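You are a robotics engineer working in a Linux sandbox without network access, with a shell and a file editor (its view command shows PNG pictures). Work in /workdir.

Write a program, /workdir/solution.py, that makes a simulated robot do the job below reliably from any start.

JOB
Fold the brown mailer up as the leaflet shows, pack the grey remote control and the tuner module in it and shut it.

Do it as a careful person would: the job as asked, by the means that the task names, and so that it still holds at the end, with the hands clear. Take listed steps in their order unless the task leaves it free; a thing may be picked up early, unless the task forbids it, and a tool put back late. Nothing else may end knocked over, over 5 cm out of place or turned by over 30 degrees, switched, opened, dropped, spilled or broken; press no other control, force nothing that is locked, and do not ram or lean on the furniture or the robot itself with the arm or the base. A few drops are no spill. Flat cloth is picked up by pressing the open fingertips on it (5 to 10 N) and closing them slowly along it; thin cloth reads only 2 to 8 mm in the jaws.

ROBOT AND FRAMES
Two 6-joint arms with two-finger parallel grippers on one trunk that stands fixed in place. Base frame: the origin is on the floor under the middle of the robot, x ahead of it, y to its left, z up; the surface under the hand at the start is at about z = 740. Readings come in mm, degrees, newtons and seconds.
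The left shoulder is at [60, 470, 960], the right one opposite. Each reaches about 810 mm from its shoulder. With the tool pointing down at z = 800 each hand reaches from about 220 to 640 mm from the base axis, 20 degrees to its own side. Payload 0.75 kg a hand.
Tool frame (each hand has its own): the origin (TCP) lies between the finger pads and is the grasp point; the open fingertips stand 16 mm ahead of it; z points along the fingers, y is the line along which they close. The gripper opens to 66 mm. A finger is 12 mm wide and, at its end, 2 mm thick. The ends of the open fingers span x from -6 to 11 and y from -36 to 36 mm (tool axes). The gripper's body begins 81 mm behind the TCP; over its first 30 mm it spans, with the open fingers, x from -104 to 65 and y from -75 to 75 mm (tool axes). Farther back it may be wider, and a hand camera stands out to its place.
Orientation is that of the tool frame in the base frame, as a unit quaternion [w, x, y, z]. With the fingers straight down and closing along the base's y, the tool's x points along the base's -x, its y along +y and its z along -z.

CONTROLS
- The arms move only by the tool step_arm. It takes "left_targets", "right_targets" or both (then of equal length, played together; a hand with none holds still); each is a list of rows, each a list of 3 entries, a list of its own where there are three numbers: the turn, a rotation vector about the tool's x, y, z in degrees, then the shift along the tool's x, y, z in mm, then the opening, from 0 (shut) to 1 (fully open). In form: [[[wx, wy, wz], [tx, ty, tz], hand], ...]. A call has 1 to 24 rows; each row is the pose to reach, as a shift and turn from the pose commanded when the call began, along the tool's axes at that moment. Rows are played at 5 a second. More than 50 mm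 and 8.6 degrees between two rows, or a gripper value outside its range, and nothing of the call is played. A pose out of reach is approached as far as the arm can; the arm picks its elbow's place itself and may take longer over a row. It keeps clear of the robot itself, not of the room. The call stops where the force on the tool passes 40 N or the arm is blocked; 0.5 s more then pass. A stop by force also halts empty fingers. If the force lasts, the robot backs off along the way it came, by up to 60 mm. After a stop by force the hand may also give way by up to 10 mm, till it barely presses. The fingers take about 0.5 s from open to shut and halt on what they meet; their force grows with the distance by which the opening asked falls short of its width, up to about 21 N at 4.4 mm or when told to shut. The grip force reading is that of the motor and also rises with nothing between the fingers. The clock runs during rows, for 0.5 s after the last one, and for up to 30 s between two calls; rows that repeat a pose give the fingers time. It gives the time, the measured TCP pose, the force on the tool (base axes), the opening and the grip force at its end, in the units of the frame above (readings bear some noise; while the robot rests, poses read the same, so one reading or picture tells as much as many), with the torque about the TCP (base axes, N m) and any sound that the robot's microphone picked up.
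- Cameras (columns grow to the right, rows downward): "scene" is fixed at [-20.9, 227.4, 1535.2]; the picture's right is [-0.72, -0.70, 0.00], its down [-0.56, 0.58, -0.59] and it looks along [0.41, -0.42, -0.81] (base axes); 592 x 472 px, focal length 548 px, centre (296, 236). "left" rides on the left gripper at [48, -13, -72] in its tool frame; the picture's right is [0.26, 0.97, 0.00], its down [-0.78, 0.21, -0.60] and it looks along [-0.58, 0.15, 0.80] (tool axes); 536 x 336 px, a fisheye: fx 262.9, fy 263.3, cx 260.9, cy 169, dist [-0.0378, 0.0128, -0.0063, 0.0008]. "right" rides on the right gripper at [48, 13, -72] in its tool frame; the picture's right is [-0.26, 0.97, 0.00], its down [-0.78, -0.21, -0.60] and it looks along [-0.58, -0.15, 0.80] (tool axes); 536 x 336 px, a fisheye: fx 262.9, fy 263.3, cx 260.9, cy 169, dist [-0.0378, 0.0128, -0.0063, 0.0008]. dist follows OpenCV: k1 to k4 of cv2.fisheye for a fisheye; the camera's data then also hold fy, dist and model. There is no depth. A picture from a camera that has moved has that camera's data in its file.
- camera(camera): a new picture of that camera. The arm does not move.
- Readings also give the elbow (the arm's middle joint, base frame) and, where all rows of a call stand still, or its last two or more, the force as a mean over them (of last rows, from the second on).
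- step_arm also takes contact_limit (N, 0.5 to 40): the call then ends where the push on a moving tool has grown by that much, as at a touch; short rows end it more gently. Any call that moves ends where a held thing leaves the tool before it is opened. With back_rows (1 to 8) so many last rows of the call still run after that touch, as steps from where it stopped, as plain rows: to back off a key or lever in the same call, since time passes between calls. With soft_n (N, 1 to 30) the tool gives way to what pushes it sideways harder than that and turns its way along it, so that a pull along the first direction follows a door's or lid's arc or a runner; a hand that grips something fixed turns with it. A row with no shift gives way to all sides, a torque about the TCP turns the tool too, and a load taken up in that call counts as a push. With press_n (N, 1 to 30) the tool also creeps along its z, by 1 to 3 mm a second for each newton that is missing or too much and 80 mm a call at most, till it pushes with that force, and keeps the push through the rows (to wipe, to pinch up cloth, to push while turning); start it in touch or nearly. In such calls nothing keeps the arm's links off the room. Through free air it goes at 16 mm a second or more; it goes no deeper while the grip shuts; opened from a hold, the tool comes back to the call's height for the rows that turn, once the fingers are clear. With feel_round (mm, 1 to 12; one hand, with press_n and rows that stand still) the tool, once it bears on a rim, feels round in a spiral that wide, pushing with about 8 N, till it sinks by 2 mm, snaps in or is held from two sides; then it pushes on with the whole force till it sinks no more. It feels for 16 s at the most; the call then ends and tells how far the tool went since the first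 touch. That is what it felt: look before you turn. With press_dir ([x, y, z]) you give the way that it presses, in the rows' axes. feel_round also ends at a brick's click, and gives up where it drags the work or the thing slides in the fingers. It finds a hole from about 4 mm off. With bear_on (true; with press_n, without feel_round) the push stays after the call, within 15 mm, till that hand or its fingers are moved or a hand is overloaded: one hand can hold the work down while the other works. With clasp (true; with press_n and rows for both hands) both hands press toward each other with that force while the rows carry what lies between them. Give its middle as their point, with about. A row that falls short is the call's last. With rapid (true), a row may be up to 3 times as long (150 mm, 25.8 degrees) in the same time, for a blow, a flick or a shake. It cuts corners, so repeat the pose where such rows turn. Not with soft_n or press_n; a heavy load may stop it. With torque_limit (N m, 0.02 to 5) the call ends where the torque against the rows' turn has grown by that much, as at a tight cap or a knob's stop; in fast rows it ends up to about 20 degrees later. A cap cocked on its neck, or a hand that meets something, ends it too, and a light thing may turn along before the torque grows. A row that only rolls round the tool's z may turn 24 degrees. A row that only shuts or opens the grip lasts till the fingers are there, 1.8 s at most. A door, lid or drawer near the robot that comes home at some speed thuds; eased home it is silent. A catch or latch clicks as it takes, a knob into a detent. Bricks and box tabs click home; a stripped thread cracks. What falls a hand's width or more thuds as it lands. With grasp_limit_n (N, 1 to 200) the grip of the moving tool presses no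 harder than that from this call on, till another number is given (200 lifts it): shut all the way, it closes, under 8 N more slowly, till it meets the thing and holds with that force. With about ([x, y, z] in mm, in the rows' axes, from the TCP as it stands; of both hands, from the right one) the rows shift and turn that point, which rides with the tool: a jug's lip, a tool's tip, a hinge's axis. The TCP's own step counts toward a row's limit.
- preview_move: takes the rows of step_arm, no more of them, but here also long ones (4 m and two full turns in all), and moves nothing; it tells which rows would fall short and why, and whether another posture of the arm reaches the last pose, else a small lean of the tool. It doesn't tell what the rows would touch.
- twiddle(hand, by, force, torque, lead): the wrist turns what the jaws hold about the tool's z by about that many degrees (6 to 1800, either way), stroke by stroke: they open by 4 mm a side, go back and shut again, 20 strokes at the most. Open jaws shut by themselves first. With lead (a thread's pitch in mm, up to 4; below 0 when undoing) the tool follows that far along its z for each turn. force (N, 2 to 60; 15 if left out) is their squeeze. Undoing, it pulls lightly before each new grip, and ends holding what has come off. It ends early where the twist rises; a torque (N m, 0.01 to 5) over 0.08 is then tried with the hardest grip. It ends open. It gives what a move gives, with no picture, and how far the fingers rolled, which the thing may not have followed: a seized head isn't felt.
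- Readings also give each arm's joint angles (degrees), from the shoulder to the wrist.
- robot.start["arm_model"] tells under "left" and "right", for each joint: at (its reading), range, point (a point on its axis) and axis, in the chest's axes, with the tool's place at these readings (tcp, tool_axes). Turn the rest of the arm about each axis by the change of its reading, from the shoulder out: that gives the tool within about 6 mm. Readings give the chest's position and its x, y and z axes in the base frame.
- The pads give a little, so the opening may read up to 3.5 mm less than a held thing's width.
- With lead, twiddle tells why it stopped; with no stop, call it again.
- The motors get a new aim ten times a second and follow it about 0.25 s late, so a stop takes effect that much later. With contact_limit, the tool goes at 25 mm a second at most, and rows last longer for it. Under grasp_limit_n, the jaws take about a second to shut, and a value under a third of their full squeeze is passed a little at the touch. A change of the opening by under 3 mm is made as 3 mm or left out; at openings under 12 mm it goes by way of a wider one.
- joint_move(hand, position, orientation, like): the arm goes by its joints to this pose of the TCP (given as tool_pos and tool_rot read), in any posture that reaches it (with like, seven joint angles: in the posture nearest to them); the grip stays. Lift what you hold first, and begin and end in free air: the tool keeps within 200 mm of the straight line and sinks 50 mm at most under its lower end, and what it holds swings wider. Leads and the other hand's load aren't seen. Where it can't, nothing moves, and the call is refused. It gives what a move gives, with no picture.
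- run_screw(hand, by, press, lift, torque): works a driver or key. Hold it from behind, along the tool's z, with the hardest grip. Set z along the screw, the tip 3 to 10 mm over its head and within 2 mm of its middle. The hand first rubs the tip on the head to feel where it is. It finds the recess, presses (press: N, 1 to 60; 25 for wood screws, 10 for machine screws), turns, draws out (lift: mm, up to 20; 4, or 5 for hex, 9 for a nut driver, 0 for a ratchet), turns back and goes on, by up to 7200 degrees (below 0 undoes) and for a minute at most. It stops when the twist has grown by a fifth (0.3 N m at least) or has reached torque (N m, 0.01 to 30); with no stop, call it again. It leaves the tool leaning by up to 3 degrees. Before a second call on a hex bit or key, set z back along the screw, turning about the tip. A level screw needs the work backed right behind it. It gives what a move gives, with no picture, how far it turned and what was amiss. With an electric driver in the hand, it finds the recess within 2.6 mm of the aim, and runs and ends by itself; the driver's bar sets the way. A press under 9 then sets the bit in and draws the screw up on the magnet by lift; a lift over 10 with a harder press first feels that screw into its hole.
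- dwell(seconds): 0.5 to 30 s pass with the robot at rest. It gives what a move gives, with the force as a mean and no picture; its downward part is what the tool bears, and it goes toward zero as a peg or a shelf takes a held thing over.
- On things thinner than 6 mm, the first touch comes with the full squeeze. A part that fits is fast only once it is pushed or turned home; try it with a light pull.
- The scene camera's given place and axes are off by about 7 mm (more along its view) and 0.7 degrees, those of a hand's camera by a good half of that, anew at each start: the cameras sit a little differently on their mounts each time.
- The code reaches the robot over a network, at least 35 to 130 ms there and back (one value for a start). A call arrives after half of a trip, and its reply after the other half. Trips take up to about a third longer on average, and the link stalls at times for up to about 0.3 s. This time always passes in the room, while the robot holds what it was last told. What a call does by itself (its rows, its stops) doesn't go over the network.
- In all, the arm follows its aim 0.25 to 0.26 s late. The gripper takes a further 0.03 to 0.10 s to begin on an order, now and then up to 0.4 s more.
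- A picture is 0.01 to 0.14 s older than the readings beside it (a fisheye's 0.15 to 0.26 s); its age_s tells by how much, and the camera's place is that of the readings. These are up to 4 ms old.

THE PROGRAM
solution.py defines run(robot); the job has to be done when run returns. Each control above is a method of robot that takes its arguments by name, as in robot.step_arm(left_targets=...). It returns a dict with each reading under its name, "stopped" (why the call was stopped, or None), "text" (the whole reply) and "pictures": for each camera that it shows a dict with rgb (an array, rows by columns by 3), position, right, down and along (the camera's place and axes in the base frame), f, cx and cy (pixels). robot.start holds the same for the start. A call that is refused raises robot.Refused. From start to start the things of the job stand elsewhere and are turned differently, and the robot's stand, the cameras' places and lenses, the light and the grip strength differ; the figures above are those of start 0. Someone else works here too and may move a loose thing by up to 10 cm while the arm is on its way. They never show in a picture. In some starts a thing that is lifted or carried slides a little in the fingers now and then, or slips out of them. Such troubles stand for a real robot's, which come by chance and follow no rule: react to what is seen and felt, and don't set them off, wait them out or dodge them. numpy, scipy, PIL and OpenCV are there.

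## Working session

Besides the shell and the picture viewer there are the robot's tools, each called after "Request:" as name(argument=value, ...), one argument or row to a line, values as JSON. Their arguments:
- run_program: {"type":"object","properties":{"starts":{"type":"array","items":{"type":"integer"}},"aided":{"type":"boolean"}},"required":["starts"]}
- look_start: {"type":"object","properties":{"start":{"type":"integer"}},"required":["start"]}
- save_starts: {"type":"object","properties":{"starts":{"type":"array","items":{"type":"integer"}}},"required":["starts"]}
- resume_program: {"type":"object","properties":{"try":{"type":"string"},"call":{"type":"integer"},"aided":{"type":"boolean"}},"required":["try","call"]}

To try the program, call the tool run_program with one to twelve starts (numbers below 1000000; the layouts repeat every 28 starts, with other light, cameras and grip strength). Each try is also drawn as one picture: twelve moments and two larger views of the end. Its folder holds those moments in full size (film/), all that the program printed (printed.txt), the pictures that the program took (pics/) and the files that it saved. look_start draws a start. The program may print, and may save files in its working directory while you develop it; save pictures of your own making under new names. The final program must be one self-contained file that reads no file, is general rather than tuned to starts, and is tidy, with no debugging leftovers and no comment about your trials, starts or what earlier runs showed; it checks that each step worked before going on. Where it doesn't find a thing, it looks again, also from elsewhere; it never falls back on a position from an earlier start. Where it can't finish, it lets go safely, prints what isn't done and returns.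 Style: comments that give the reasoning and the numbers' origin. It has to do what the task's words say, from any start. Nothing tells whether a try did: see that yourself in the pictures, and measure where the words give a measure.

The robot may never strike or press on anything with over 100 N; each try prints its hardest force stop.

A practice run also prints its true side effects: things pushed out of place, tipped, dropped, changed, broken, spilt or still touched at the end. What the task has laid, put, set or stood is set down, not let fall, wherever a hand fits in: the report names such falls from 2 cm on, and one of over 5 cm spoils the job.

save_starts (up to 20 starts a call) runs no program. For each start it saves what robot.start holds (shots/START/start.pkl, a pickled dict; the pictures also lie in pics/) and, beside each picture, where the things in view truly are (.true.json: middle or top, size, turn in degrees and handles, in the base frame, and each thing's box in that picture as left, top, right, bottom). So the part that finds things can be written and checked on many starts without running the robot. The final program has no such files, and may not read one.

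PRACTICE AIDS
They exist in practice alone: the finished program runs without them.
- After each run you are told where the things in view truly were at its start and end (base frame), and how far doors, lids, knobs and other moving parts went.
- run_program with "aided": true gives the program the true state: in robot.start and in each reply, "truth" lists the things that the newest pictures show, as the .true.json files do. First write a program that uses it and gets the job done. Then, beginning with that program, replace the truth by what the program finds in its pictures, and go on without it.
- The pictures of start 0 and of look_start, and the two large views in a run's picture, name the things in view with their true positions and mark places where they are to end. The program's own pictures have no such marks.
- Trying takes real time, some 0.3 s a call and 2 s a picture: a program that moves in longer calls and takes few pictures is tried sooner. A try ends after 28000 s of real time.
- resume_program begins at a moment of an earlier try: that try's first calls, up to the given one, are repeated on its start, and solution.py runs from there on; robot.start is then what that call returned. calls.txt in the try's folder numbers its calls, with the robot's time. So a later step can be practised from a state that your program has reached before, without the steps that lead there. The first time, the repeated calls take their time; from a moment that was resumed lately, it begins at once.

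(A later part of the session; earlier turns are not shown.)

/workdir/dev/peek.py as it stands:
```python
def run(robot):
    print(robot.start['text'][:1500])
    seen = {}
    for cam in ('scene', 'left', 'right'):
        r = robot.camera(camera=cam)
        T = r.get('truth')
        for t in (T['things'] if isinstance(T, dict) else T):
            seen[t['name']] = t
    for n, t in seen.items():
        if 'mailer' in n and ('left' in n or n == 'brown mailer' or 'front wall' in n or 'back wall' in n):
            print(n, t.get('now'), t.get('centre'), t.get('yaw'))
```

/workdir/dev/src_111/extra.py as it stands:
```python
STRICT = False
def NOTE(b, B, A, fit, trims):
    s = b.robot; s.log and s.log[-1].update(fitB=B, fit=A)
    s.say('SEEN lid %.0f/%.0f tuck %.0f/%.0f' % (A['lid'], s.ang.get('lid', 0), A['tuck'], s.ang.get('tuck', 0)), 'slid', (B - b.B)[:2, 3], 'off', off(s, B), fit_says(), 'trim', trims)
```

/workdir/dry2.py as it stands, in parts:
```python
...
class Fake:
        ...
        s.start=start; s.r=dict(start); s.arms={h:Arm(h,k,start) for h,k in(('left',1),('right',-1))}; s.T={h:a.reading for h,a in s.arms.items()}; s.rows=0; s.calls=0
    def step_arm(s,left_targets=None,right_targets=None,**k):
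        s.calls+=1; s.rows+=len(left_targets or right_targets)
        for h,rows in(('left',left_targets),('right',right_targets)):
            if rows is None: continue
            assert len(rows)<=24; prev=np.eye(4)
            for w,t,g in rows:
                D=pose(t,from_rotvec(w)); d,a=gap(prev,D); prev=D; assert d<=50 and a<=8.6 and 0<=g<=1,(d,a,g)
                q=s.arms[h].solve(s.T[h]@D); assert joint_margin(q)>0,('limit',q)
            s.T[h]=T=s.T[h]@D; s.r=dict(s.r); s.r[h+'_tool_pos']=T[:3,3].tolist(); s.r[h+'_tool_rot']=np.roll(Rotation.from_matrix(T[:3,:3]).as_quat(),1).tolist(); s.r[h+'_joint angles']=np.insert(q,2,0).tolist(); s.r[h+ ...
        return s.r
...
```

Request:
run_program(
  starts=[130,132,143,107,108,109],
)

```text
start 130: the program ran to its end; ended at 1165 s after 525 calls; force stops 0; side effects: none; picture: runs/121_start130/film.png
truly, at the start (base frame, mm): brown mailer middle [395.0, -142.0, 741.0], turned -91.0 degrees; grey remote control middle [502.0, -474.0, 749.0], turned -30.0 degrees; brown mailer inside top [399.0, -142.0, 743.0], turned -91.0 degrees; tuner module middle [518.0, 158.0, 748.0], turned 179.0 degrees; brown mailer left wall top middle [398.0, 16.0, 741.0], turned to 0.0 degrees (shut 90.0, open 0.0); brown mailer left inner wall middle [398.0, 49.0, 741.0], turned to 0.0 degrees (shut 90.0, open 0.0); brown mailer left outer wall middle [397.0, -18.0, 741.0], turned to -0.0 degrees (shut 90.0, open 0.0); brown mailer left front ear middle [311.0, -26.0, 741.0], turned to -0.0 degrees (shut 90.0, open 0.0); brown mailer left back ear middle [483.0, -28.0, 741.0], turned to 0.0 degrees (shut 90.0, open 0.0); brown mailer right inner wall middle [393.0, -333.0, 741.0], turned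 to 0.0 degrees (shut 90.0, open 0.0); brown mailer front wall middle [309.0, -141.0, 741.0], turned to 0.0 degrees (shut 90.0, open 0.0); brown mailer right wall top middle [393.0, -300.0, 741.0], turned to 0.0 degrees (shut 90.0, open 0.0); brown mailer right outer wall middle [394.0, -266.0, 741.0], turned to -0.0 degrees (shut 90.0, open 0.0); brown mailer back wall middle [483.0, -143.0, 741.0], turned to -0.0 degrees (shut 90.0, open 0.0); brown mailer right back ear middle [479.0, -258.0, 741.0], turned to 0.0 degrees (shut 90.0, open 0.0); brown mailer right front ear middle [308.0, -256.0, 741.0], turned to -0.0 degrees (shut 90.0, open 0.0)
truly, at the end (base frame, mm): brown mailer middle [357.0, -40.0, 741.0], turned -91.0 degrees; grey remote control middle [386.0, -38.0, 752.0], turned -180.0 degrees; brown mailer inside top [361.0, -40.0, 743.0], turned -91.0 degrees; tuner module middle [326.0, -45.0, 751.0], turned 179.0 degrees; lens brush middle [375.0, 327.0, 789.0], turned -90.0 degrees; air blower middle [450.0, 327.0, 796.0], turned -90.0 degrees; brown mailer right wall top middle [356.0, -131.0, 802.0], turned to 90.8 degrees (shut 90.0, open 0.0); swab tube middle [525.0, 327.0, 785.0], turned -90.0 degrees; brown mailer right outer wall middle [355.0, -134.0, 772.0], turned to 89.5 degrees (shut 90.0, open 0.0); brown mailer right lid wing middle [357.0, -122.0, 778.0], turned to 92.3 degrees (shut 90.0, open 0.0); brown mailer right inner wall middle [356.0, -127.0, 772.0], turned to 88.5 degrees (shut 90.0, open 0.0); brown mailer left wall top middle [358.0, 50.0, 802.0], turned to 92.7 degrees (shut 90.0, open 0.0); screen cleaner middle [600.0, 327.0, 792.0], turned -90.0 degrees; caddy middle [480.0, 483.0, 754.0], turned -90.0 degrees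; brown mailer lid middle [357.0, -40.0, 800.0], turned to 91.5 degrees (shut 90.0, open 0.0); brown mailer left outer wall middle [358.0, 53.0, 772.0], turned to 89.6 degrees (shut 90.0, open 0.0)
truly, parts that move: brown mailer left wall top turns from 90 (shut) to 0 (open) degrees: 0 at the start, -1.5 to 94.9 on the way, 92.7 at the end; brown mailer left inner wall turns from 90 (shut) to 0 (open) degrees: 0 at the start, 0 to 106.3 on the way, 86.7 at the end; brown mailer left outer wall turns from 90 (shut) to 0 (open) degrees: -0 at the start, -0 to 90.4 on the way, 89.6 at the end; brown mailer left front ear turns from 90 (shut) to 0 (open) degrees: -0 at the start, -0 to 157.6 on the way, 89.5 at the end; brown mailer left back ear turns from 90 (shut) to 0 (open) degrees: 0 at the start, 0 to 154.1 on the way, 89.5 at the end; brown mailer right inner wall turns from 90 (shut) to 0 (open) degrees: 0 at the start, -0.1 to 107 on the way, 88.5 at the end; brown mailer front wall turns from 90 (shut) to 0 (open) degrees: 0 at the start, 0 to 92.2 on the way, 89.3 at the end; brown mailer right wall top turns from 90 (shut) to 0 (open) degrees: 0 at the start, 0 to 94.4 on the way, 90.8 at the end
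The mailer is folded, packed and shut.

start 132: the program ran to its end; ended at 1179 s after 572 calls; force stops 2, the hardest at 40 N; side effects: none; picture: runs/121_start132/film.png
truly, at the start (base frame, mm): brown mailer middle [378.0, -158.0, 741.0], turned -57.0 degrees; grey remote control middle [566.0, -400.0, 749.0], turned 11.0 degrees; brown mailer inside top [381.0, -156.0, 743.0], turned -57.0 degrees; tuner module middle [533.0, 161.0, 748.0], turned 36.0 degrees; brown mailer right front ear middle [369.0, -301.0, 741.0], turned to -0.0 degrees (shut 90.0, open 0.0); brown mailer right outer wall middle [445.0, -262.0, 741.0], turned to -0.0 degrees (shut 90.0, open 0.0); brown mailer right wall top middle [464.0, -290.0, 741.0], turned to 0.0 degrees (shut 90.0, open 0.0); brown mailer right inner wall middle [482.0, -318.0, 741.0], turned to 0.0 degrees (shut 90.0, open 0.0); caddy middle [480.0, 483.0, 754.0], turned -90.0 degrees; brown mailer front wall middle [305.0, -205.0, 741.0], turned to 0.0 degrees (shut 90.0, open 0.0); brown mailer right back ear middle [512.0, -208.0, 741.0], turned to 0.0 degrees (shut 90.0, open 0.0); brown mailer back wall middle [451.0, -111.0, 741.0], turned to -0.0 degrees (shut 90.0, open 0.0); lens brush middle [375.0, 327.0, 789.0], turned -90.0 degrees; air blower middle [450.0, 327.0, 796.0], turned -90.0 degrees; brown mailer left front ear middle [243.0, -109.0, 741.0], turned to -0.0 degrees (shut 90.0, open 0.0); brown mailer right lid wing middle [580.0, -151.0, 741.0], turned to 0.0 degrees (shut 90.0, open 0.0)
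truly, at the end (base frame, mm): brown mailer middle [359.0, -38.0, 741.0], turned -90.0 degrees; grey remote control middle [390.0, -33.0, 752.0], turned -180.0 degrees; tuner module middle [329.0, -31.0, 751.0], turned 0.0 degrees; lens brush middle [375.0, 327.0, 789.0], turned -90.0 degrees; air blower middle [450.0, 327.0, 796.0], turned -90.0 degrees; brown mailer right wall top middle [359.0, -128.0, 802.0], turned to 90.7 degrees (shut 90.0, open 0.0); swab tube middle [525.0, 327.0, 785.0], turned -90.0 degrees; brown mailer right outer wall middle [359.0, -132.0, 772.0], turned to 89.5 degrees (shut 90.0, open 0.0); brown mailer right lid wing middle [360.0, -120.0, 778.0], turned to 91.4 degrees (shut 90.0, open 0.0); brown mailer right inner wall middle [359.0, -125.0, 772.0], turned to 88.6 degrees (shut 90.0, open 0.0); brown mailer left wall top middle [360.0, 52.0, 802.0], turned to 92.9 degrees (shut 90.0, open 0.0); screen cleaner middle [600.0, 327.0, 792.0], turned -90.0 degrees; caddy middle [480.0, 483.0, 754.0], turned -90.0 degrees; brown mailer left outer wall middle [360.0, 55.0, 772.0], turned to 89.6 degrees (shut 90.0, open 0.0); brown mailer lid middle [360.0, -38.0, 800.0], turned to 91.3 degrees (shut 90.0, open 0.0); brown mailer left inner wall middle [360.0, 48.0, 772.0], turned to 86.5 degrees (shut 90.0, open 0.0)
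truly, parts that move: brown mailer right front ear turns from 90 (shut) to 0 (open) degrees: -0 at the start, -0 to 161.8 on the way, 89.5 at the end; brown mailer right outer wall turns from 90 (shut) to 0 (open) degrees: -0 at the start, -0.1 to 90.4 on the way, 89.5 at the end; brown mailer right wall top turns from 90 (shut) to 0 (open) degrees: 0 at the start, 0 to 95 on the way, 90.7 at the end; brown mailer right inner wall turns from 90 (shut) to 0 (open) degrees: 0 at the start, 0 to 110.2 on the way, 88.6 at the end; brown mailer front wall turns from 90 (shut) to 0 (open) degrees: 0 at the start, 0 to 91.9 on the way, 89.2 at the end; brown mailer right back ear turns from 90 (shut) to 0 (open) degrees: 0 at the start, 0 to 160.3 on the way, 89.5 at the end; brown mailer back wall turns from 90 (shut) to 0 (open) degrees: -0 at the start, -0 to 91.3 on the way, 91.1 at the end; brown mailer left front ear turns from 90 (shut) to 0 (open) degrees: -0 at the start, -0 to 160.3 on the way, 89.5 at the end
The mailer is folded, packed and shut.

start 143: the program ran to its end; ended at 1068 s after 491 calls; force stops 0; side effects: none; picture: runs/121_start143/film.png
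truly, at the start (base frame, mm): brown mailer middle [341.0, 79.0, 741.0], turned -105.0 degrees; grey remote control middle [311.0, -274.0, 749.0], turned -155.0 degrees; brown mailer inside top [345.0, 78.0, 743.0], turned -105.0 degrees; tuner module middle [520.0, 322.0, 748.0], turned 24.0 degrees; swab tube middle [475.0, 477.0, 785.0], turned -90.0 degrees; air blower middle [400.0, 477.0, 796.0], turned -90.0 degrees; brown mailer left inner wall middle [392.0, 264.0, 741.0], turned to 0.0 degrees (shut 90.0, open 0.0); lens brush middle [325.0, 477.0, 789.0], turned -90.0 degrees; brown mailer left wall top middle [383.0, 232.0, 741.0], turned to 0.0 degrees (shut 90.0, open 0.0); screen cleaner middle [550.0, 477.0, 792.0], turned -90.0 degrees; brown mailer right inner wall middle [291.0, -105.0, 741.0], turned to 0.0 degrees (shut 90.0, open 0.0); brown mailer right wall top middle [300.0, -73.0, 741.0], turned to 0.0 degrees (shut 90.0, open 0.0); brown mailer left outer wall middle [374.0, 199.0, 741.0], turned to -0.0 degrees (shut 90.0, open 0.0); brown mailer right outer wall middle [308.0, -40.0, 741.0], turned to -0.0 degrees (shut 90.0, open 0.0); brown mailer right back ear middle [393.0, -54.0, 741.0], turned to 0.0 degrees (shut 90.0, open 0.0); brown mailer left back ear middle [454.0, 168.0, 741.0], turned to 0.0 degrees (shut 90.0, open 0.0)
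truly, at the end (base frame, mm): brown mailer middle [356.0, -2.0, 741.0], turned -90.0 degrees; grey remote control middle [387.0, 2.0, 752.0], turned -1.0 degrees; brown mailer inside top [360.0, -2.0, 743.0], turned -90.0 degrees; tuner module middle [328.0, 5.0, 751.0], turned 1.0 degrees; air blower middle [400.0, 477.0, 796.0], turned -90.0 degrees; swab tube middle [475.0, 477.0, 785.0], turned -90.0 degrees; brown mailer right wall top middle [355.0, -93.0, 803.0], turned to 90.2 degrees (shut 90.0, open 0.0); brown mailer left wall top middle [356.0, 88.0, 802.0], turned to 94.1 degrees (shut 90.0, open 0.0); brown mailer right outer wall middle [355.0, -96.0, 772.0], turned to 89.5 degrees (shut 90.0, open 0.0); brown mailer left outer wall middle [356.0, 91.0, 772.0], turned to 89.6 degrees (shut 90.0, open 0.0); brown mailer right inner wall middle [355.0, -89.0, 772.0], turned to 89.1 degrees (shut 90.0, open 0.0); brown mailer right lid wing middle [356.0, -84.0, 778.0], turned to 92.3 degrees (shut 90.0, open 0.0); brown mailer left inner wall middle [356.0, 84.0, 772.0], turned to 85.2 degrees (shut 90.0, open 0.0); brown mailer left lid wing middle [357.0, 78.0, 778.0], turned to 93.6 degrees (shut 90.0, open 0.0); screen cleaner middle [550.0, 477.0, 792.0], turned -90.0 degrees; brown mailer lid middle [356.0, -2.0, 800.0], turned to 91.2 degrees (shut 90.0, open 0.0)
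truly, parts that move: brown mailer left inner wall turns from 90 (shut) to 0 (open) degrees: 0 at the start, 0 to 102.5 on the way, 85.2 at the end; brown mailer left wall top turns from 90 (shut) to 0 (open) degrees: 0 at the start, 0 to 94.5 on the way, 94.1 at the end; brown mailer right inner wall turns from 90 (shut) to 0 (open) degrees: 0 at the start, 0 to 109.9 on the way, 89.1 at the end; brown mailer right wall top turns from 90 (shut) to 0 (open) degrees: 0 at the start, 0 to 93.5 on the way, 90.2 at the end; brown mailer left outer wall turns from 90 (shut) to 0 (open) degrees: -0 at the start, -0.1 to 90.4 on the way, 89.6 at the end; brown mailer right outer wall turns from 90 (shut) to 0 (open) degrees: -0 at the start, -0.1 to 90.4 on the way, 89.5 at the end; brown mailer right back ear turns from 90 (shut) to 0 (open) degrees: 0 at the start, 0 to 157.8 on the way, 89.5 at the end; brown mailer left back ear turns from 90 (shut) to 0 (open) degrees: 0 at the start, 0 to 158.9 on the way, 89.5 at the end
The mailer is folded, packed and shut.

start 107: the program ran to its end; ended at 1046 s after 489 calls; force stops 0; side effects: none; picture: runs/121_start107/film.png
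truly, at the start (base frame, mm): brown mailer middle [363.0, 8.0, 741.0], turned -93.0 degrees; grey remote control middle [320.0, -305.0, 749.0], turned 74.0 degrees; brown mailer inside top [367.0, 8.0, 743.0], turned -93.0 degrees; tuner module middle [341.0, 328.0, 748.0], turned 125.0 degrees; brown mailer left inner wall middle [374.0, 199.0, 742.0], turned to -0.0 degrees (shut 90.0, open 0.0); brown mailer left wall top middle [372.0, 166.0, 742.0], turned to -0.0 degrees (shut 90.0, open 0.0); brown mailer left outer wall middle [370.0, 132.0, 742.0], turned to -0.0 degrees (shut 90.0, open 0.0); brown mailer left back ear middle [455.0, 118.0, 741.0], turned to 0.0 degrees (shut 90.0, open 0.0); brown mailer left front ear middle [284.0, 128.0, 742.0], turned to -0.0 degrees (shut 90.0, open 0.0); brown mailer right wall top middle [354.0, -149.0, 741.0], turned to 0.0 degrees (shut 90.0, open 0.0); brown mailer right inner wall middle [352.0, -182.0, 741.0], turned to 0.0 degrees (shut 90.0, open 0.0); brown mailer right outer wall middle [356.0, -115.0, 741.0], turned to -0.0 degrees (shut 90.0, open 0.0); brown mailer right front ear middle [271.0, -102.0, 742.0], turned to -0.0 degrees (shut 90.0, open 0.0); brown mailer left lid wing middle [542.0, 103.0, 742.0], turned to 0.0 degrees (shut 90.0, open 0.0); brown mailer right back ear middle [442.0, -111.0, 741.0], turned to 0.0 degrees (shut 90.0, open 0.0); brown mailer back wall middle [450.0, 4.0, 741.0], turned to 0.0 degrees (shut 90.0, open 0.0)
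truly, at the end (base frame, mm): brown mailer middle [361.0, -7.0, 741.0], turned -90.0 degrees; grey remote control middle [391.0, 2.0, 752.0], turned -178.0 degrees; brown mailer inside top [365.0, -7.0, 743.0], turned -90.0 degrees; tuner module middle [330.0, -18.0, 751.0], turned 180.0 degrees; lens brush middle [325.0, 477.0, 789.0], turned -90.0 degrees; air blower middle [400.0, 477.0, 796.0], turned -90.0 degrees; swab tube middle [475.0, 477.0, 785.0], turned -90.0 degrees; brown mailer right wall top middle [361.0, -97.0, 802.0], turned to 90.8 degrees (shut 90.0, open 0.0); brown mailer left wall top middle [360.0, 83.0, 802.0], turned to 92.9 degrees (shut 90.0, open 0.0); brown mailer right outer wall middle [361.0, -101.0, 772.0], turned to 89.5 degrees (shut 90.0, open 0.0); brown mailer right inner wall middle [361.0, -94.0, 772.0], turned to 88.5 degrees (shut 90.0, open 0.0); brown mailer right lid wing middle [362.0, -88.0, 778.0], turned to 92.3 degrees (shut 90.0, open 0.0); brown mailer left outer wall middle [360.0, 86.0, 772.0], turned to 89.6 degrees (shut 90.0, open 0.0); brown mailer left inner wall middle [360.0, 79.0, 772.0], turned to 86.5 degrees (shut 90.0, open 0.0); brown mailer left lid wing middle [361.0, 74.0, 778.0], turned to 92.8 degrees (shut 90.0, open 0.0); screen cleaner middle [550.0, 477.0, 792.0], turned -90.0 degrees
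truly, parts that move: brown mailer left inner wall turns from 90 (shut) to 0 (open) degrees: -0 at the start, -0.1 to 105.3 on the way, 86.5 at the end; brown mailer left wall top turns from 90 (shut) to 0 (open) degrees: -0 at the start, -0 to 93.3 on the way, 92.9 at the end; brown mailer left outer wall turns from 90 (shut) to 0 (open) degrees: -0 at the start, -0.1 to 90.4 on the way, 89.6 at the end; brown mailer left back ear turns from 90 (shut) to 0 (open) degrees: 0 at the start, 0 to 157.5 on the way, 89.5 at the end; brown mailer left front ear turns from 90 (shut) to 0 (open) degrees: -0 at the start, -0 to 157.7 on the way, 89.5 at the end; brown mailer right wall top turns from 90 (shut) to 0 (open) degrees: 0 at the start, 0 to 92.7 on the way, 90.8 at the end; brown mailer right inner wall turns from 90 (shut) to 0 (open) degrees: 0 at the start, 0 to 109.5 on the way, 88.5 at the end; brown mailer right outer wall turns from 90 (shut) to 0 (open) degrees: -0 at the start, -0.2 to 90.4 on the way, 89.5 at the end
The mailer is folded, packed and shut.

start 108: the program ran to its end; ended at 1073 s after 495 calls; force stops 0; side effects: none; picture: runs/121_start108/film.png
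truly, at the start (base frame, mm): brown mailer middle [350.0, -128.0, 741.0], turned -67.0 degrees; grey remote control middle [484.0, -343.0, 749.0], turned 114.0 degrees; brown mailer inside top [354.0, -127.0, 743.0], turned -67.0 degrees; tuner module middle [566.0, 190.0, 748.0], turned 25.0 degrees; brown mailer left back ear middle [384.0, 11.0, 741.0], turned to 0.0 degrees (shut 90.0, open 0.0); brown mailer left wall top middle [288.0, 17.0, 741.0], turned to 0.0 degrees (shut 90.0, open 0.0); brown mailer left inner wall middle [275.0, 47.0, 741.0], turned to 0.0 degrees (shut 90.0, open 0.0); brown mailer left outer wall middle [302.0, -14.0, 741.0], turned to -0.0 degrees (shut 90.0, open 0.0); brown mailer left lid wing middle [468.0, 36.0, 741.0], turned to 0.0 degrees (shut 90.0, open 0.0); brown mailer right inner wall middle [425.0, -304.0, 741.0], turned to 0.0 degrees (shut 90.0, open 0.0); brown mailer right wall top middle [412.0, -273.0, 741.0], turned to 0.0 degrees (shut 90.0, open 0.0); brown mailer right outer wall middle [399.0, -242.0, 741.0], turned to -0.0 degrees (shut 90.0, open 0.0); brown mailer right front ear middle [317.0, -268.0, 741.0], turned to -0.0 degrees (shut 90.0, open 0.0); brown mailer left front ear middle [226.0, -56.0, 741.0], turned to -0.0 degrees (shut 90.0, open 0.0); brown mailer back wall middle [430.0, -94.0, 741.0], turned to -0.0 degrees (shut 90.0, open 0.0); brown mailer right back ear middle [474.0, -200.0, 741.0], turned to 0.0 degrees (shut 90.0, open 0.0)
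truly, at the end (base frame, mm): brown mailer middle [355.0, -6.0, 741.0], turned -90.0 degrees; grey remote control middle [386.0, 1.0, 752.0], turned 180.0 degrees; brown mailer inside top [359.0, -6.0, 743.0], turned -90.0 degrees; tuner module middle [328.0, -4.0, 751.0], turned -2.0 degrees; swab tube middle [475.0, 377.0, 785.0], turned -90.0 degrees; brown mailer right wall top middle [355.0, -96.0, 803.0], turned to 90.0 degrees (shut 90.0, open 0.0); brown mailer left wall top middle [355.0, 84.0, 802.0], turned to 93.9 degrees (shut 90.0, open 0.0); screen cleaner middle [550.0, 377.0, 792.0], turned -90.0 degrees; brown mailer right outer wall middle [355.0, -100.0, 772.0], turned to 89.5 degrees (shut 90.0, open 0.0); brown mailer left outer wall middle [355.0, 87.0, 772.0], turned to 89.6 degrees (shut 90.0, open 0.0); brown mailer right inner wall middle [355.0, -93.0, 773.0], turned to 89.3 degrees (shut 90.0, open 0.0); brown mailer right lid wing middle [356.0, -87.0, 778.0], turned to 92.8 degrees (shut 90.0, open 0.0); brown mailer left inner wall middle [355.0, 80.0, 772.0], turned to 85.4 degrees (shut 90.0, open 0.0); brown mailer left lid wing middle [356.0, 74.0, 778.0], turned to 94.4 degrees (shut 90.0, open 0.0); caddy middle [430.0, 533.0, 754.0], turned -90.0 degrees; brown mailer lid middle [355.0, -6.0, 800.0], turned to 91.2 degrees (shut 90.0, open 0.0)
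truly, parts that move: brown mailer left back ear turns from 90 (shut) to 0 (open) degrees: 0 at the start, 0 to 155.9 on the way, 89.5 at the end; brown mailer left wall top turns from 90 (shut) to 0 (open) degrees: 0 at the start, -0.1 to 94.5 on the way, 93.9 at the end; brown mailer left inner wall turns from 90 (shut) to 0 (open) degrees: 0 at the start, -0.1 to 110.3 on the way, 85.4 at the end; brown mailer left outer wall turns from 90 (shut) to 0 (open) degrees: -0 at the start, -0.1 to 90.4 on the way, 89.6 at the end; brown mailer left lid wing turns from 90 (shut) to 0 (open) degrees: 0 at the start, 0 to 172 on the way, 94.4 at the end; brown mailer right inner wall turns from 90 (shut) to 0 (open) degrees: 0 at the start, 0 to 111.9 on the way, 89.3 at the end; brown mailer right wall top turns from 90 (shut) to 0 (open) degrees: 0 at the start, 0 to 94.7 on the way, 90 at the end; brown mailer right outer wall turns from 90 (shut) to 0 (open) degrees: -0 at the start, -0 to 90.4 on the way, 89.5 at the end
The mailer is folded, packed and shut.

start 109: the program ran to its end; ended at 1065 s after 502 calls; force stops 0; side effects: none; picture: runs/121_start109/film.png
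truly, at the start (base frame, mm): brown mailer middle [335.0, -102.0, 741.0], turned -50.0 degrees; grey remote control middle [503.0, -306.0, 749.0], turned 152.0 degrees; brown mailer inside top [338.0, -99.0, 743.0], turned -50.0 degrees; tuner module middle [361.0, 227.0, 748.0], turned 34.0 degrees; brown mailer right inner wall middle [456.0, -249.0, 741.0], turned to 0.0 degrees (shut 90.0, open 0.0); brown mailer right wall top middle [435.0, -223.0, 741.0], turned to 0.0 degrees (shut 90.0, open 0.0); brown mailer right outer wall middle [414.0, -197.0, 741.0], turned to -0.0 degrees (shut 90.0, open 0.0); brown mailer right front ear middle [342.0, -245.0, 741.0], turned to -0.0 degrees (shut 90.0, open 0.0); brown mailer right back ear middle [474.0, -136.0, 741.0], turned to 0.0 degrees (shut 90.0, open 0.0); brown mailer left back ear middle [328.0, 41.0, 741.0], turned to 0.0 degrees (shut 90.0, open 0.0); brown mailer left outer wall middle [256.0, -6.0, 741.0], turned to -0.0 degrees (shut 90.0, open 0.0); brown mailer left wall top middle [234.0, 20.0, 741.0], turned to 0.0 degrees (shut 90.0, open 0.0); brown mailer left inner wall middle [213.0, 46.0, 741.0], turned to 0.0 degrees (shut 90.0, open 0.0); brown mailer front wall middle [268.0, -157.0, 741.0], turned to 0.0 degrees (shut 90.0, open 0.0); brown mailer left lid wing middle [402.0, 89.0, 741.0], turned to 0.0 degrees (shut 90.0, open 0.0); brown mailer right lid wing middle [535.0, -72.0, 741.0], turned to 0.0 degrees (shut 90.0, open 0.0)
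truly, at the end (base frame, mm): brown mailer middle [367.0, -5.0, 741.0], turned -90.0 degrees; grey remote control middle [399.0, 1.0, 752.0], turned 179.0 degrees; tuner module middle [339.0, 1.0, 751.0], turned -1.0 degrees; lens brush middle [325.0, 377.0, 789.0], turned -90.0 degrees; air blower middle [400.0, 377.0, 796.0], turned -90.0 degrees; swab tube middle [475.0, 377.0, 785.0], turned -90.0 degrees; brown mailer right wall top middle [367.0, -95.0, 802.0], turned to 90.8 degrees (shut 90.0, open 0.0); screen cleaner middle [550.0, 377.0, 792.0], turned -90.0 degrees; brown mailer left wall top middle [367.0, 85.0, 803.0], turned to 89.6 degrees (shut 90.0, open 0.0); brown mailer right outer wall middle [367.0, -98.0, 772.0], turned to 89.5 degrees (shut 90.0, open 0.0); brown mailer right inner wall middle [367.0, -91.0, 772.0], turned to 88.5 degrees (shut 90.0, open 0.0); brown mailer right lid wing middle [367.0, -85.0, 778.0], turned to 94.9 degrees (shut 90.0, open 0.0); brown mailer left outer wall middle [367.0, 89.0, 772.0], turned to 89.5 degrees (shut 90.0, open 0.0); brown mailer left inner wall middle [367.0, 82.0, 773.0], turned to 89.7 degrees (shut 90.0, open 0.0); brown mailer left lid wing middle [368.0, 76.0, 778.0], turned to 93.4 degrees (shut 90.0, open 0.0); caddy middle [430.0, 533.0, 754.0], turned -90.0 degrees
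truly, parts that move: brown mailer right inner wall turns from 90 (shut) to 0 (open) degrees: 0 at the start, 0 to 114 on the way, 88.5 at the end; brown mailer right wall top turns from 90 (shut) to 0 (open) degrees: 0 at the start, 0 to 94.7 on the way, 90.8 at the end; brown mailer right outer wall turns from 90 (shut) to 0 (open) degrees: -0 at the start, -0.1 to 90.4 on the way, 89.5 at the end; brown mailer right front ear turns from 90 (shut) to 0 (open) degrees: -0 at the start, -0 to 161.7 on the way, 89.5 at the end; brown mailer right back ear turns from 90 (shut) to 0 (open) degrees: 0 at the start, 0 to 158.4 on the way, 89.5 at the end; brown mailer left back ear turns from 90 (shut) to 0 (open) degrees: 0 at the start, 0 to 158.4 on the way, 89.5 at the end; brown mailer left outer wall turns from 90 (shut) to 0 (open) degrees: -0 at the start, -0.1 to 90.4 on the way, 89.5 at the end; brown mailer left wall top turns from 90 (shut) to 0 (open) degrees: 0 at the start, 0 to 90.9 on the way, 89.6 at the end
The mailer is folded, packed and shut.
```

```bash
cd /workdir && grep -B6 -A3 joint_move runs/121_start132/calls.txt | tr '\n' ';' | sed 's/ s / /g; s/step_arm/s/g'; echo; ls runs/121_start132/pics | grep png | tr '\n' ' ' | sed 's/.png//g'; echo; grep camera runs/121_start132/calls.txt | cut -d' ' -f1,2 | tr '\n' ';'
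```

```text
1 2.8 s;2 3.6 joint_move;3 4.4 joint_move;4 5.1 s;5 5.2 camera;6 8.7 s;--;153 285.5 s;154 286.9 s;155 288.1 s;156 290.1 s;157 292.0 s;158 293.8 s;159 294.6 joint_move;160 295.8 s;161 297.8 s;162 299.7 s;163 304.2 s;164 305.0 joint_move;165 307.6 s;166 307.6 camera;167 310.4 s;--;177 330.5 s;178 331.7 s;179 332.9 s;180 334.9 s;181 336.9 s;182 338.7 s;183 339.4 joint_move;184 340.6 s;185 342.6 s;186 344.6 s;187 349.0 s;188 349.8 joint_move;189 352.4 s;190 352.4 camera;191 355.2 s;
000_left 000_right 000_scene 006_scene 008_left 011_left 013_left 016_left 020_right 022_right 025_right 027_right 031_left 035_left 036_right 038_left 039_right 042_left 043_right 045_right 048_right 059_left 061_left 072_left 073_right 076_left 077_right 079_left 080_right 091_right 100_right 104_left 106_left 109_left 111_left 113_left 116_left 118_left 120_left 124_right 126_right 129_right 131_right 133_right 136_right 138_right 140_right 144_left 151_left 199_right 206_left 226_right 232_left 247_left 256_right 297_right 307_right 315_right 327_right 333_right 341_right 351_right 361_left 371_right 380_right 402_right 415_right 426_left 449_left 462_left 465_left 467_left 479_left 486_left 493_left 497_right 500_right 502_right 505_left 506_right 508_left 509_right 511_left 512_right 514_right 516_right 529_right 532_left 539_right 561_left 564_right 571_left 585_right 588_left 600_left 602_left 604_left 606_left 608_left 610_left 612_left 614_left 623_right 629_right 
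5 5.2;7 8.7;9 13.0;11 15.4;13 18.9;16 24.3;18 28.9;20 31.5;22 35.2;25 40.7;28 45.8;29 45.9;31 48.6;32 48.6;34 50.5;35 50.6;37 55.2;39 56.8;48 70.6;50 72.2;59 86.4;60 86.4;62 89.1;63 89.2;65 91.1;66 91.2;74 114.4;81 130.8;84 136.5;86 139.4;88 144.2;90 148.1;92 151.6;94 155.3;96 158.1;98 162.9;101 168.5;103 171.5;105 176.7;107 180.8;109 184.6;111 188.7;113 192.1;115 197.2;118 203.4;124 217.7;166 307.6;172 321.1;190 352.4;196 365.8;209 390.9;218 411.4;255 494.9;264 515.1;272 531.3;283 557.5;288 566.8;296 581.1;305 601.7;315 625.1;324 645.2;332 665.9;353 724.0;365 748.3;376 770.3;397 829.1;410 857.9;413 863.9;415 865.5;426 886.1;433 899.7;440 913.2;443 919.1;446 924.9;448 926.5;451 931.3;452 931.3;454 934.0;455 934.1;457 936.1;458 936.2;460 941.0;462 942.6;474 968.5;477 974.9;484 989.1;505 1050.2;508 1055.9;515 1070.9;528 1107.6;531 1112.7;542 1135.1;544 1136.9;546 1138.9;548 1140.7;550 1142.4;552 1144.3;554 1146.1;556 1147.9;565 1165.9;571 1175.6;
```

View /workdir/runs/121_start132/film.png

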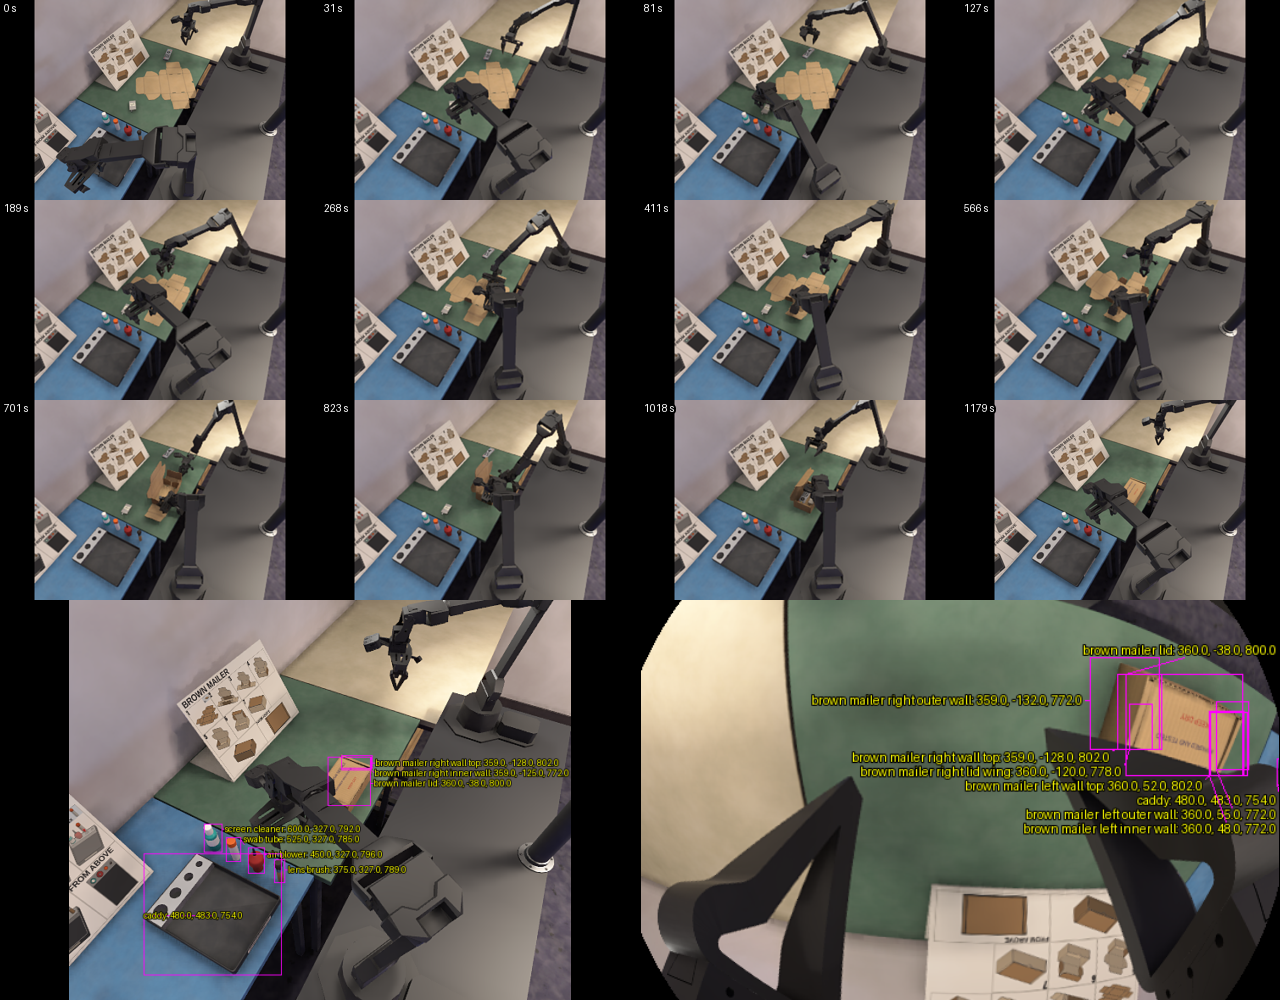

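```bash
cd /workdir && cp solution.py dev/final_121.py && cp dev/peek.py solution.py && sed -n 146,158p runs/121_start132/calls.txt | tr '\n' ';'
```

```text
146 269.8 s step_arm;147 275.2 s step_arm;148 277.0 s step_arm;149 278.6 s step_arm;150 280.4 s step_arm;151 282.4 s step_arm;152 283.5 s step_arm;153 285.5 s step_arm;154 286.9 s step_arm;155 288.1 s step_arm;156 290.1 s step_arm;157 292.0 s step_arm;158 293.8 s step_arm;
```

Request:
resume_program(
  try="121_start132",
  call=157,
  aided=true,
)

```text
start 132: the program ran to its end; ended at 292 s after 3 calls; force stops 1, the hardest at 40 N; side effects: none; picture: runs/122_start132/film.png
truly, at the start (base frame, mm): brown mailer middle [378.0, -158.0, 741.0], turned -57.0 degrees; grey remote control middle [566.0, -400.0, 749.0], turned 11.0 degrees; brown mailer inside top [381.0, -156.0, 743.0], turned -57.0 degrees; tuner module middle [533.0, 161.0, 748.0], turned 36.0 degrees; brown mailer right front ear middle [369.0, -301.0, 741.0], turned to -0.0 degrees (shut 90.0, open 0.0); brown mailer right outer wall middle [445.0, -262.0, 741.0], turned to -0.0 degrees (shut 90.0, open 0.0); brown mailer right wall top middle [464.0, -290.0, 741.0], turned to 0.0 degrees (shut 90.0, open 0.0); brown mailer right inner wall middle [482.0, -318.0, 741.0], turned to 0.0 degrees (shut 90.0, open 0.0); caddy middle [480.0, 483.0, 754.0], turned -90.0 degrees; brown mailer front wall middle [305.0, -205.0, 741.0], turned to 0.0 degrees (shut 90.0, open 0.0); brown mailer right back ear middle [512.0, -208.0, 741.0], turned to 0.0 degrees (shut 90.0, open 0.0); brown mailer back wall middle [451.0, -111.0, 741.0], turned to -0.0 degrees (shut 90.0, open 0.0); lens brush middle [375.0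, 327.0, 789.0], turned -90.0 degrees; air blower middle [450.0, 327.0, 796.0], turned -90.0 degrees; brown mailer left front ear middle [243.0, -109.0, 741.0], turned to -0.0 degrees (shut 90.0, open 0.0); brown mailer right lid wing middle [580.0, -151.0, 741.0], turned to 0.0 degrees (shut 90.0, open 0.0)
truly, at the end (base frame, mm): brown mailer middle [384.0, -20.0, 741.0], turned -88.0 degrees; grey remote control middle [570.0, -420.0, 749.0], turned -5.0 degrees; brown mailer inside top [388.0, -20.0, 743.0], turned -88.0 degrees; tuner module middle [554.0, 201.0, 748.0], turned 6.0 degrees; brown mailer right outer wall middle [388.0, -144.0, 742.0], turned to 0.0 degrees (shut 90.0, open 0.0); brown mailer front wall middle [297.0, -23.0, 742.0], turned to 0.3 degrees (shut 90.0, open 0.0); brown mailer back wall middle [471.0, -18.0, 742.0], turned to 0.1 degrees (shut 90.0, open 0.0); brown mailer right front ear middle [302.0, -138.0, 742.0], turned to 0.3 degrees (shut 90.0, open 0.0); brown mailer right back ear middle [473.0, -133.0, 742.0], turned to 0.2 degrees (shut 90.0, open 0.0); brown mailer right wall top middle [389.0, -178.0, 742.0], turned to 0.2 degrees (shut 90.0, open 0.0); brown mailer right inner wall middle [390.0, -211.0, 742.0], turned to -0.0 degrees (shut 90.0, open 0.0); brown mailer left front ear middle [296.0, 70.0, 766.0], turned to 82.5 degrees (shut 90.0, open 0.0); brown mailer left back ear middle [467.0, 76.0, 766.0], turned to 81.1 degrees (shut 90.0, open 0.0); brown mailer left outer wall middle [380.0, 104.0, 742.0], turned to 0.6 degrees (shut 90.0, open 0.0); brown mailer lid middle [556.0, -15.0, 742.0], turned to -0.1 degrees (shut 90.0, open 0.0); brown mailer right lid wing middle [560.0, -119.0, 742.0], turned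 to 0.2 degrees (shut 90.0, open 0.0)
truly, parts that move: brown mailer right front ear turns from 90 (shut) to 0 (open) degrees: -0 at the start, -0 to 0.3 on the way, 0.3 at the end; brown mailer right outer wall turns from 90 (shut) to 0 (open) degrees: -0 at the start, -0 to -0 on the way, 0 at the end; brown mailer right wall top turns from 90 (shut) to 0 (open) degrees: 0 at the start, 0 to 0.4 on the way, 0.2 at the end; brown mailer right inner wall turns from 90 (shut) to 0 (open) degrees: 0 at the start, 0 to 0 on the way, -0 at the end; brown mailer front wall turns from 90 (shut) to 0 (open) degrees: 0 at the start, 0 to 0.3 on the way, 0.3 at the end; brown mailer right back ear turns from 90 (shut) to 0 (open) degrees: 0 at the start, 0 to 0.2 on the way, 0.2 at the end; brown mailer back wall turns from 90 (shut) to 0 (open) degrees: -0 at the start, -0 to 0.1 on the way, 0.1 at the end; brown mailer left front ear turns from 90 (shut) to 0 (open) degrees: -0 at the start, -0 to 160.3 on the way, 82.5 at the end
t: 292.0
left_tool_pos: [379.5, 192.7, 937.5]
left_tool_rot: [-0.011, -0.04, 0.994, -0.097]
left_ft_force: [0.9, 0.3, -4.8]
left_torque: [-0.15, -0.14, 0.07]
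left_grip_width: 65.5
left_grasp_force: 0.1
left_joint angles: [36.5, 12.1, 0.0, 98.9, 10.6, 63.4, 36.9]
left_elbow: [156.9, 398.0, 1241.0]
right_tool_pos: [380.4, -59.7, 759.4]
right_tool_rot: [-0.176, 0.664, 0.703, 0.185]
right_ft_force: [-0.8, -0.7, 0.7]
right_torque: [-0.01, -0.11, 0.0]
right_grip_width: 0.0
right_grasp_force: 0.1
right_joint angles: [44.2, 40.4, 0.0, 95.9, 45.1, 30.0, 94.0]
right_elbow: [232.0, -303.2, 1150.0]
left joints allow a turn about the tool's z of: [210.0, -130.0]
chest position: [0.2, 0.1, 959.8]
chest axes: [[1.0, 0.0, 0.0], [0.0, 1.0, 0.0], [0.0, 0.0, 1.0]]
stops so far: 1, the hardest at 40 N
brown mailer None [384.0, -20.0, 741.0] -88.0
brown mailer front wall 0.3 [297.0, -23.0, 742.0] None
brown mailer back wall 0.1 [471.0, -18.0, 742.0] None
brown mailer left front ear 82.5 [296.0, 70.0, 766.0] None
brown mailer left back ear 81.1 [467.0, 76.0, 766.0] None
brown mailer left outer wall 0.6 [380.0, 104.0, 742.0] None
brown mailer left inner wall 0.5 [378.0, 171.0, 743.0] None
```

Request:
resume_program(
  try="121_start132",
  call=158,
  aided=true,
)

```text
start 132: the program ran to its end; ended at 294 s after 3 calls; force stops 0; side effects: none; picture: runs/123_start132/film.png
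truly, at the start (base frame, mm): brown mailer middle [378.0, -158.0, 741.0], turned -57.0 degrees; grey remote control middle [566.0, -400.0, 749.0], turned 11.0 degrees; brown mailer inside top [381.0, -156.0, 743.0], turned -57.0 degrees; tuner module middle [533.0, 161.0, 748.0], turned 36.0 degrees; brown mailer right front ear middle [369.0, -301.0, 741.0], turned to -0.0 degrees (shut 90.0, open 0.0); brown mailer right outer wall middle [445.0, -262.0, 741.0], turned to -0.0 degrees (shut 90.0, open 0.0); brown mailer right wall top middle [464.0, -290.0, 741.0], turned to 0.0 degrees (shut 90.0, open 0.0); brown mailer right inner wall middle [482.0, -318.0, 741.0], turned to 0.0 degrees (shut 90.0, open 0.0); caddy middle [480.0, 483.0, 754.0], turned -90.0 degrees; brown mailer front wall middle [305.0, -205.0, 741.0], turned to 0.0 degrees (shut 90.0, open 0.0); brown mailer right back ear middle [512.0, -208.0, 741.0], turned to 0.0 degrees (shut 90.0, open 0.0); brown mailer back wall middle [451.0, -111.0, 741.0], turned to -0.0 degrees (shut 90.0, open 0.0); lens brush middle [375.0, 327.0, 789.0], turned -90.0 degrees; air blower middle [450.0, 327.0, 796.0], turned -90.0 degrees; brown mailer left front ear middle [243.0, -109.0, 741.0], turned to -0.0 degrees (shut 90.0, open 0.0); brown mailer right lid wing middle [580.0, -151.0, 741.0], turned to 0.0 degrees (shut 90.0, open 0.0)
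truly, at the end (base frame, mm): brown mailer middle [384.0, -20.0, 741.0], turned -88.0 degrees; grey remote control middle [570.0, -420.0, 749.0], turned -5.0 degrees; brown mailer inside top [388.0, -20.0, 743.0], turned -88.0 degrees; tuner module middle [554.0, 201.0, 748.0], turned 6.0 degrees; brown mailer right outer wall middle [388.0, -144.0, 742.0], turned to 0.0 degrees (shut 90.0, open 0.0); brown mailer front wall middle [297.0, -23.0, 742.0], turned to 0.3 degrees (shut 90.0, open 0.0); brown mailer back wall middle [471.0, -18.0, 742.0], turned to 0.1 degrees (shut 90.0, open 0.0); brown mailer right front ear middle [302.0, -138.0, 742.0], turned to 0.3 degrees (shut 90.0, open 0.0); brown mailer right back ear middle [473.0, -133.0, 742.0], turned to 0.2 degrees (shut 90.0, open 0.0); brown mailer right wall top middle [389.0, -178.0, 742.0], turned to 0.2 degrees (shut 90.0, open 0.0); brown mailer right inner wall middle [390.0, -211.0, 742.0], turned to -0.0 degrees (shut 90.0, open 0.0); brown mailer left front ear middle [296.0, 70.0, 766.0], turned to 82.5 degrees (shut 90.0, open 0.0); brown mailer left back ear middle [467.0, 76.0, 766.0], turned to 81.1 degrees (shut 90.0, open 0.0); brown mailer left outer wall middle [380.0, 104.0, 742.0], turned to 0.6 degrees (shut 90.0, open 0.0); brown mailer lid middle [556.0, -15.0, 742.0], turned to -0.1 degrees (shut 90.0, open 0.0); brown mailer right lid wing middle [560.0, -119.0, 742.0], turned to 0.2 degrees (shut 90.0, open 0.0)
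truly, parts that move: brown mailer right front ear turns from 90 (shut) to 0 (open) degrees: -0 at the start, -0 to 0.3 on the way, 0.3 at the end; brown mailer right outer wall turns from 90 (shut) to 0 (open) degrees: -0 at the start, -0 to -0 on the way, 0 at the end; brown mailer right wall top turns from 90 (shut) to 0 (open) degrees: 0 at the start, 0 to 0.2 on the way, 0.2 at the end; brown mailer right inner wall turns from 90 (shut) to 0 (open) degrees: 0 at the start, 0 to 0 on the way, -0 at the end; brown mailer front wall turns from 90 (shut) to 0 (open) degrees: 0 at the start, 0 to 0.3 on the way, 0.3 at the end; brown mailer right back ear turns from 90 (shut) to 0 (open) degrees: 0 at the start, 0 to 0.2 on the way, 0.2 at the end; brown mailer back wall turns from 90 (shut) to 0 (open) degrees: -0 at the start, -0 to 0.1 on the way, 0.1 at the end; brown mailer left front ear turns from 90 (shut) to 0 (open) degrees: -0 at the start, -0 to 82.5 on the way, 82.5 at the end
t: 293.8
left_tool_pos: [330.6, 325.2, 1005.6]
left_tool_rot: [0.005, 0.163, 0.986, -0.023]
left_ft_force: [6.8, -2.8, 1.2]
left_torque: [-0.15, -0.18, 0.05]
left_grip_width: 65.5
left_grasp_force: 0.1
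left_joint angles: [26.6, -9.6, 0.0, 111.3, 2.4, 77.1, 7.4]
left_elbow: [67.9, 466.0, 1266.0]
right_tool_pos: [380.4, -59.6, 759.5]
right_tool_rot: [-0.176, 0.664, 0.703, 0.185]
right_ft_force: [-0.8, -0.7, 0.7]
right_torque: [-0.01, -0.1, 0.0]
right_grip_width: 0.0
right_grasp_force: 0.1
right_joint angles: [44.2, 40.4, 0.0, 95.9, 45.1, 30.0, 93.9]
right_elbow: [232.0, -303.2, 1150.0]
left joints allow a turn about the tool's z of: [180.0, -160.0]
chest position: [0.2, 0.1, 959.8]
chest axes: [[1.0, 0.0, 0.0], [0.0, 1.0, 0.0], [0.0, 0.0, 1.0]]
stops so far: 1, the hardest at 40 N
brown mailer None [384.0, -20.0, 741.0] -88.0
brown mailer front wall 0.3 [297.0, -23.0, 742.0] None
brown mailer back wall 0.1 [471.0, -18.0, 742.0] None
brown mailer left front ear 82.5 [296.0, 70.0, 766.0] None
brown mailer left back ear 81.1 [467.0, 76.0, 766.0] None
brown mailer left outer wall 0.6 [380.0, 104.0, 742.0] None
```

```bash
cd /workdir && ls && cat mk.sh && md5sum solution.py dev/final_121.py && wc -l src/*.py && cat dev/peek.py
```

```text
__pycache__
an1.py
an2.py
an3.py
cam0.py
clear.py
dev
dq.py
dry.py
dry2.py
dv.py
fr.py
lidfit.py
lidfit5.py
lidopt.py
lidopt2.py
lidopt3.py
lidopt4.py
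lidopt5.py
lidopt6.py
lidopt7.py
lidsim.py
lidsim2.py
lidsim3.py
lidsim4.py
lidsim5.py
lt.sh
mk.sh
pics
pv.py
rs.sh
runs
sag.py
shots
side.py
side.sh
solution.py
src
srch.py
st.py
start0
sv.py
t1.py
t2.py
t3.py
t4.py
t5.py
t6.py
t7.py
tg.py
tg2.py
tm.py
tools.py
top.py
tr.py
v
#!/bin/bash
# mk.sh final | mk.sh [until] [run_dir mark]
cd /workdir; cat src/[a-h]_*.py > solution.py
[ "$1" = final ] && exit
cat src/probe.py >> solution.py
echo "UNTIL = '$1'" >> solution.py
if [ -n "$2" ]; then echo "RESUME = ('$2', '$3')" >> solution.py; grep "MARK $3 " runs/$2/say.txt; else echo "RESUME = None" >> solution.py; fi
[ -f src/extra.py ] && cat src/extra.py >> solution.py
python3 -m py_compile solution.py
a4988cbcc34d3f5ea0d761504ec6aa76  solution.py
bd9fa0325530b7b3565eb0c92cd886ab  dev/final_121.py
   122 src/a_head.py
    73 src/b_model.py
   284 src/c_vision.py
   304 src/d_arms.py
   155 src/e_bench.py
     1 src/extra.py
   228 src/f_setup.py
   424 src/g_fold.py
   401 src/h_pack.py
   120 src/probe.py
  2112 total
def run(robot):
    print(robot.start['text'][:1500])
    seen = {}
    for cam in ('scene', 'left', 'right'):
        r = robot.camera(camera=cam)
        T = r.get('truth')
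        for t in (T['things'] if isinstance(T, dict) else T):
            seen[t['name']] = t
    for n, t in seen.items():
        if 'mailer' in n and ('left' in n or n == 'brown mailer' or 'front wall' in n or 'back wall' in n):
            print(n, t.get('now'), t.get('centre'), t.get('yaw'))
```

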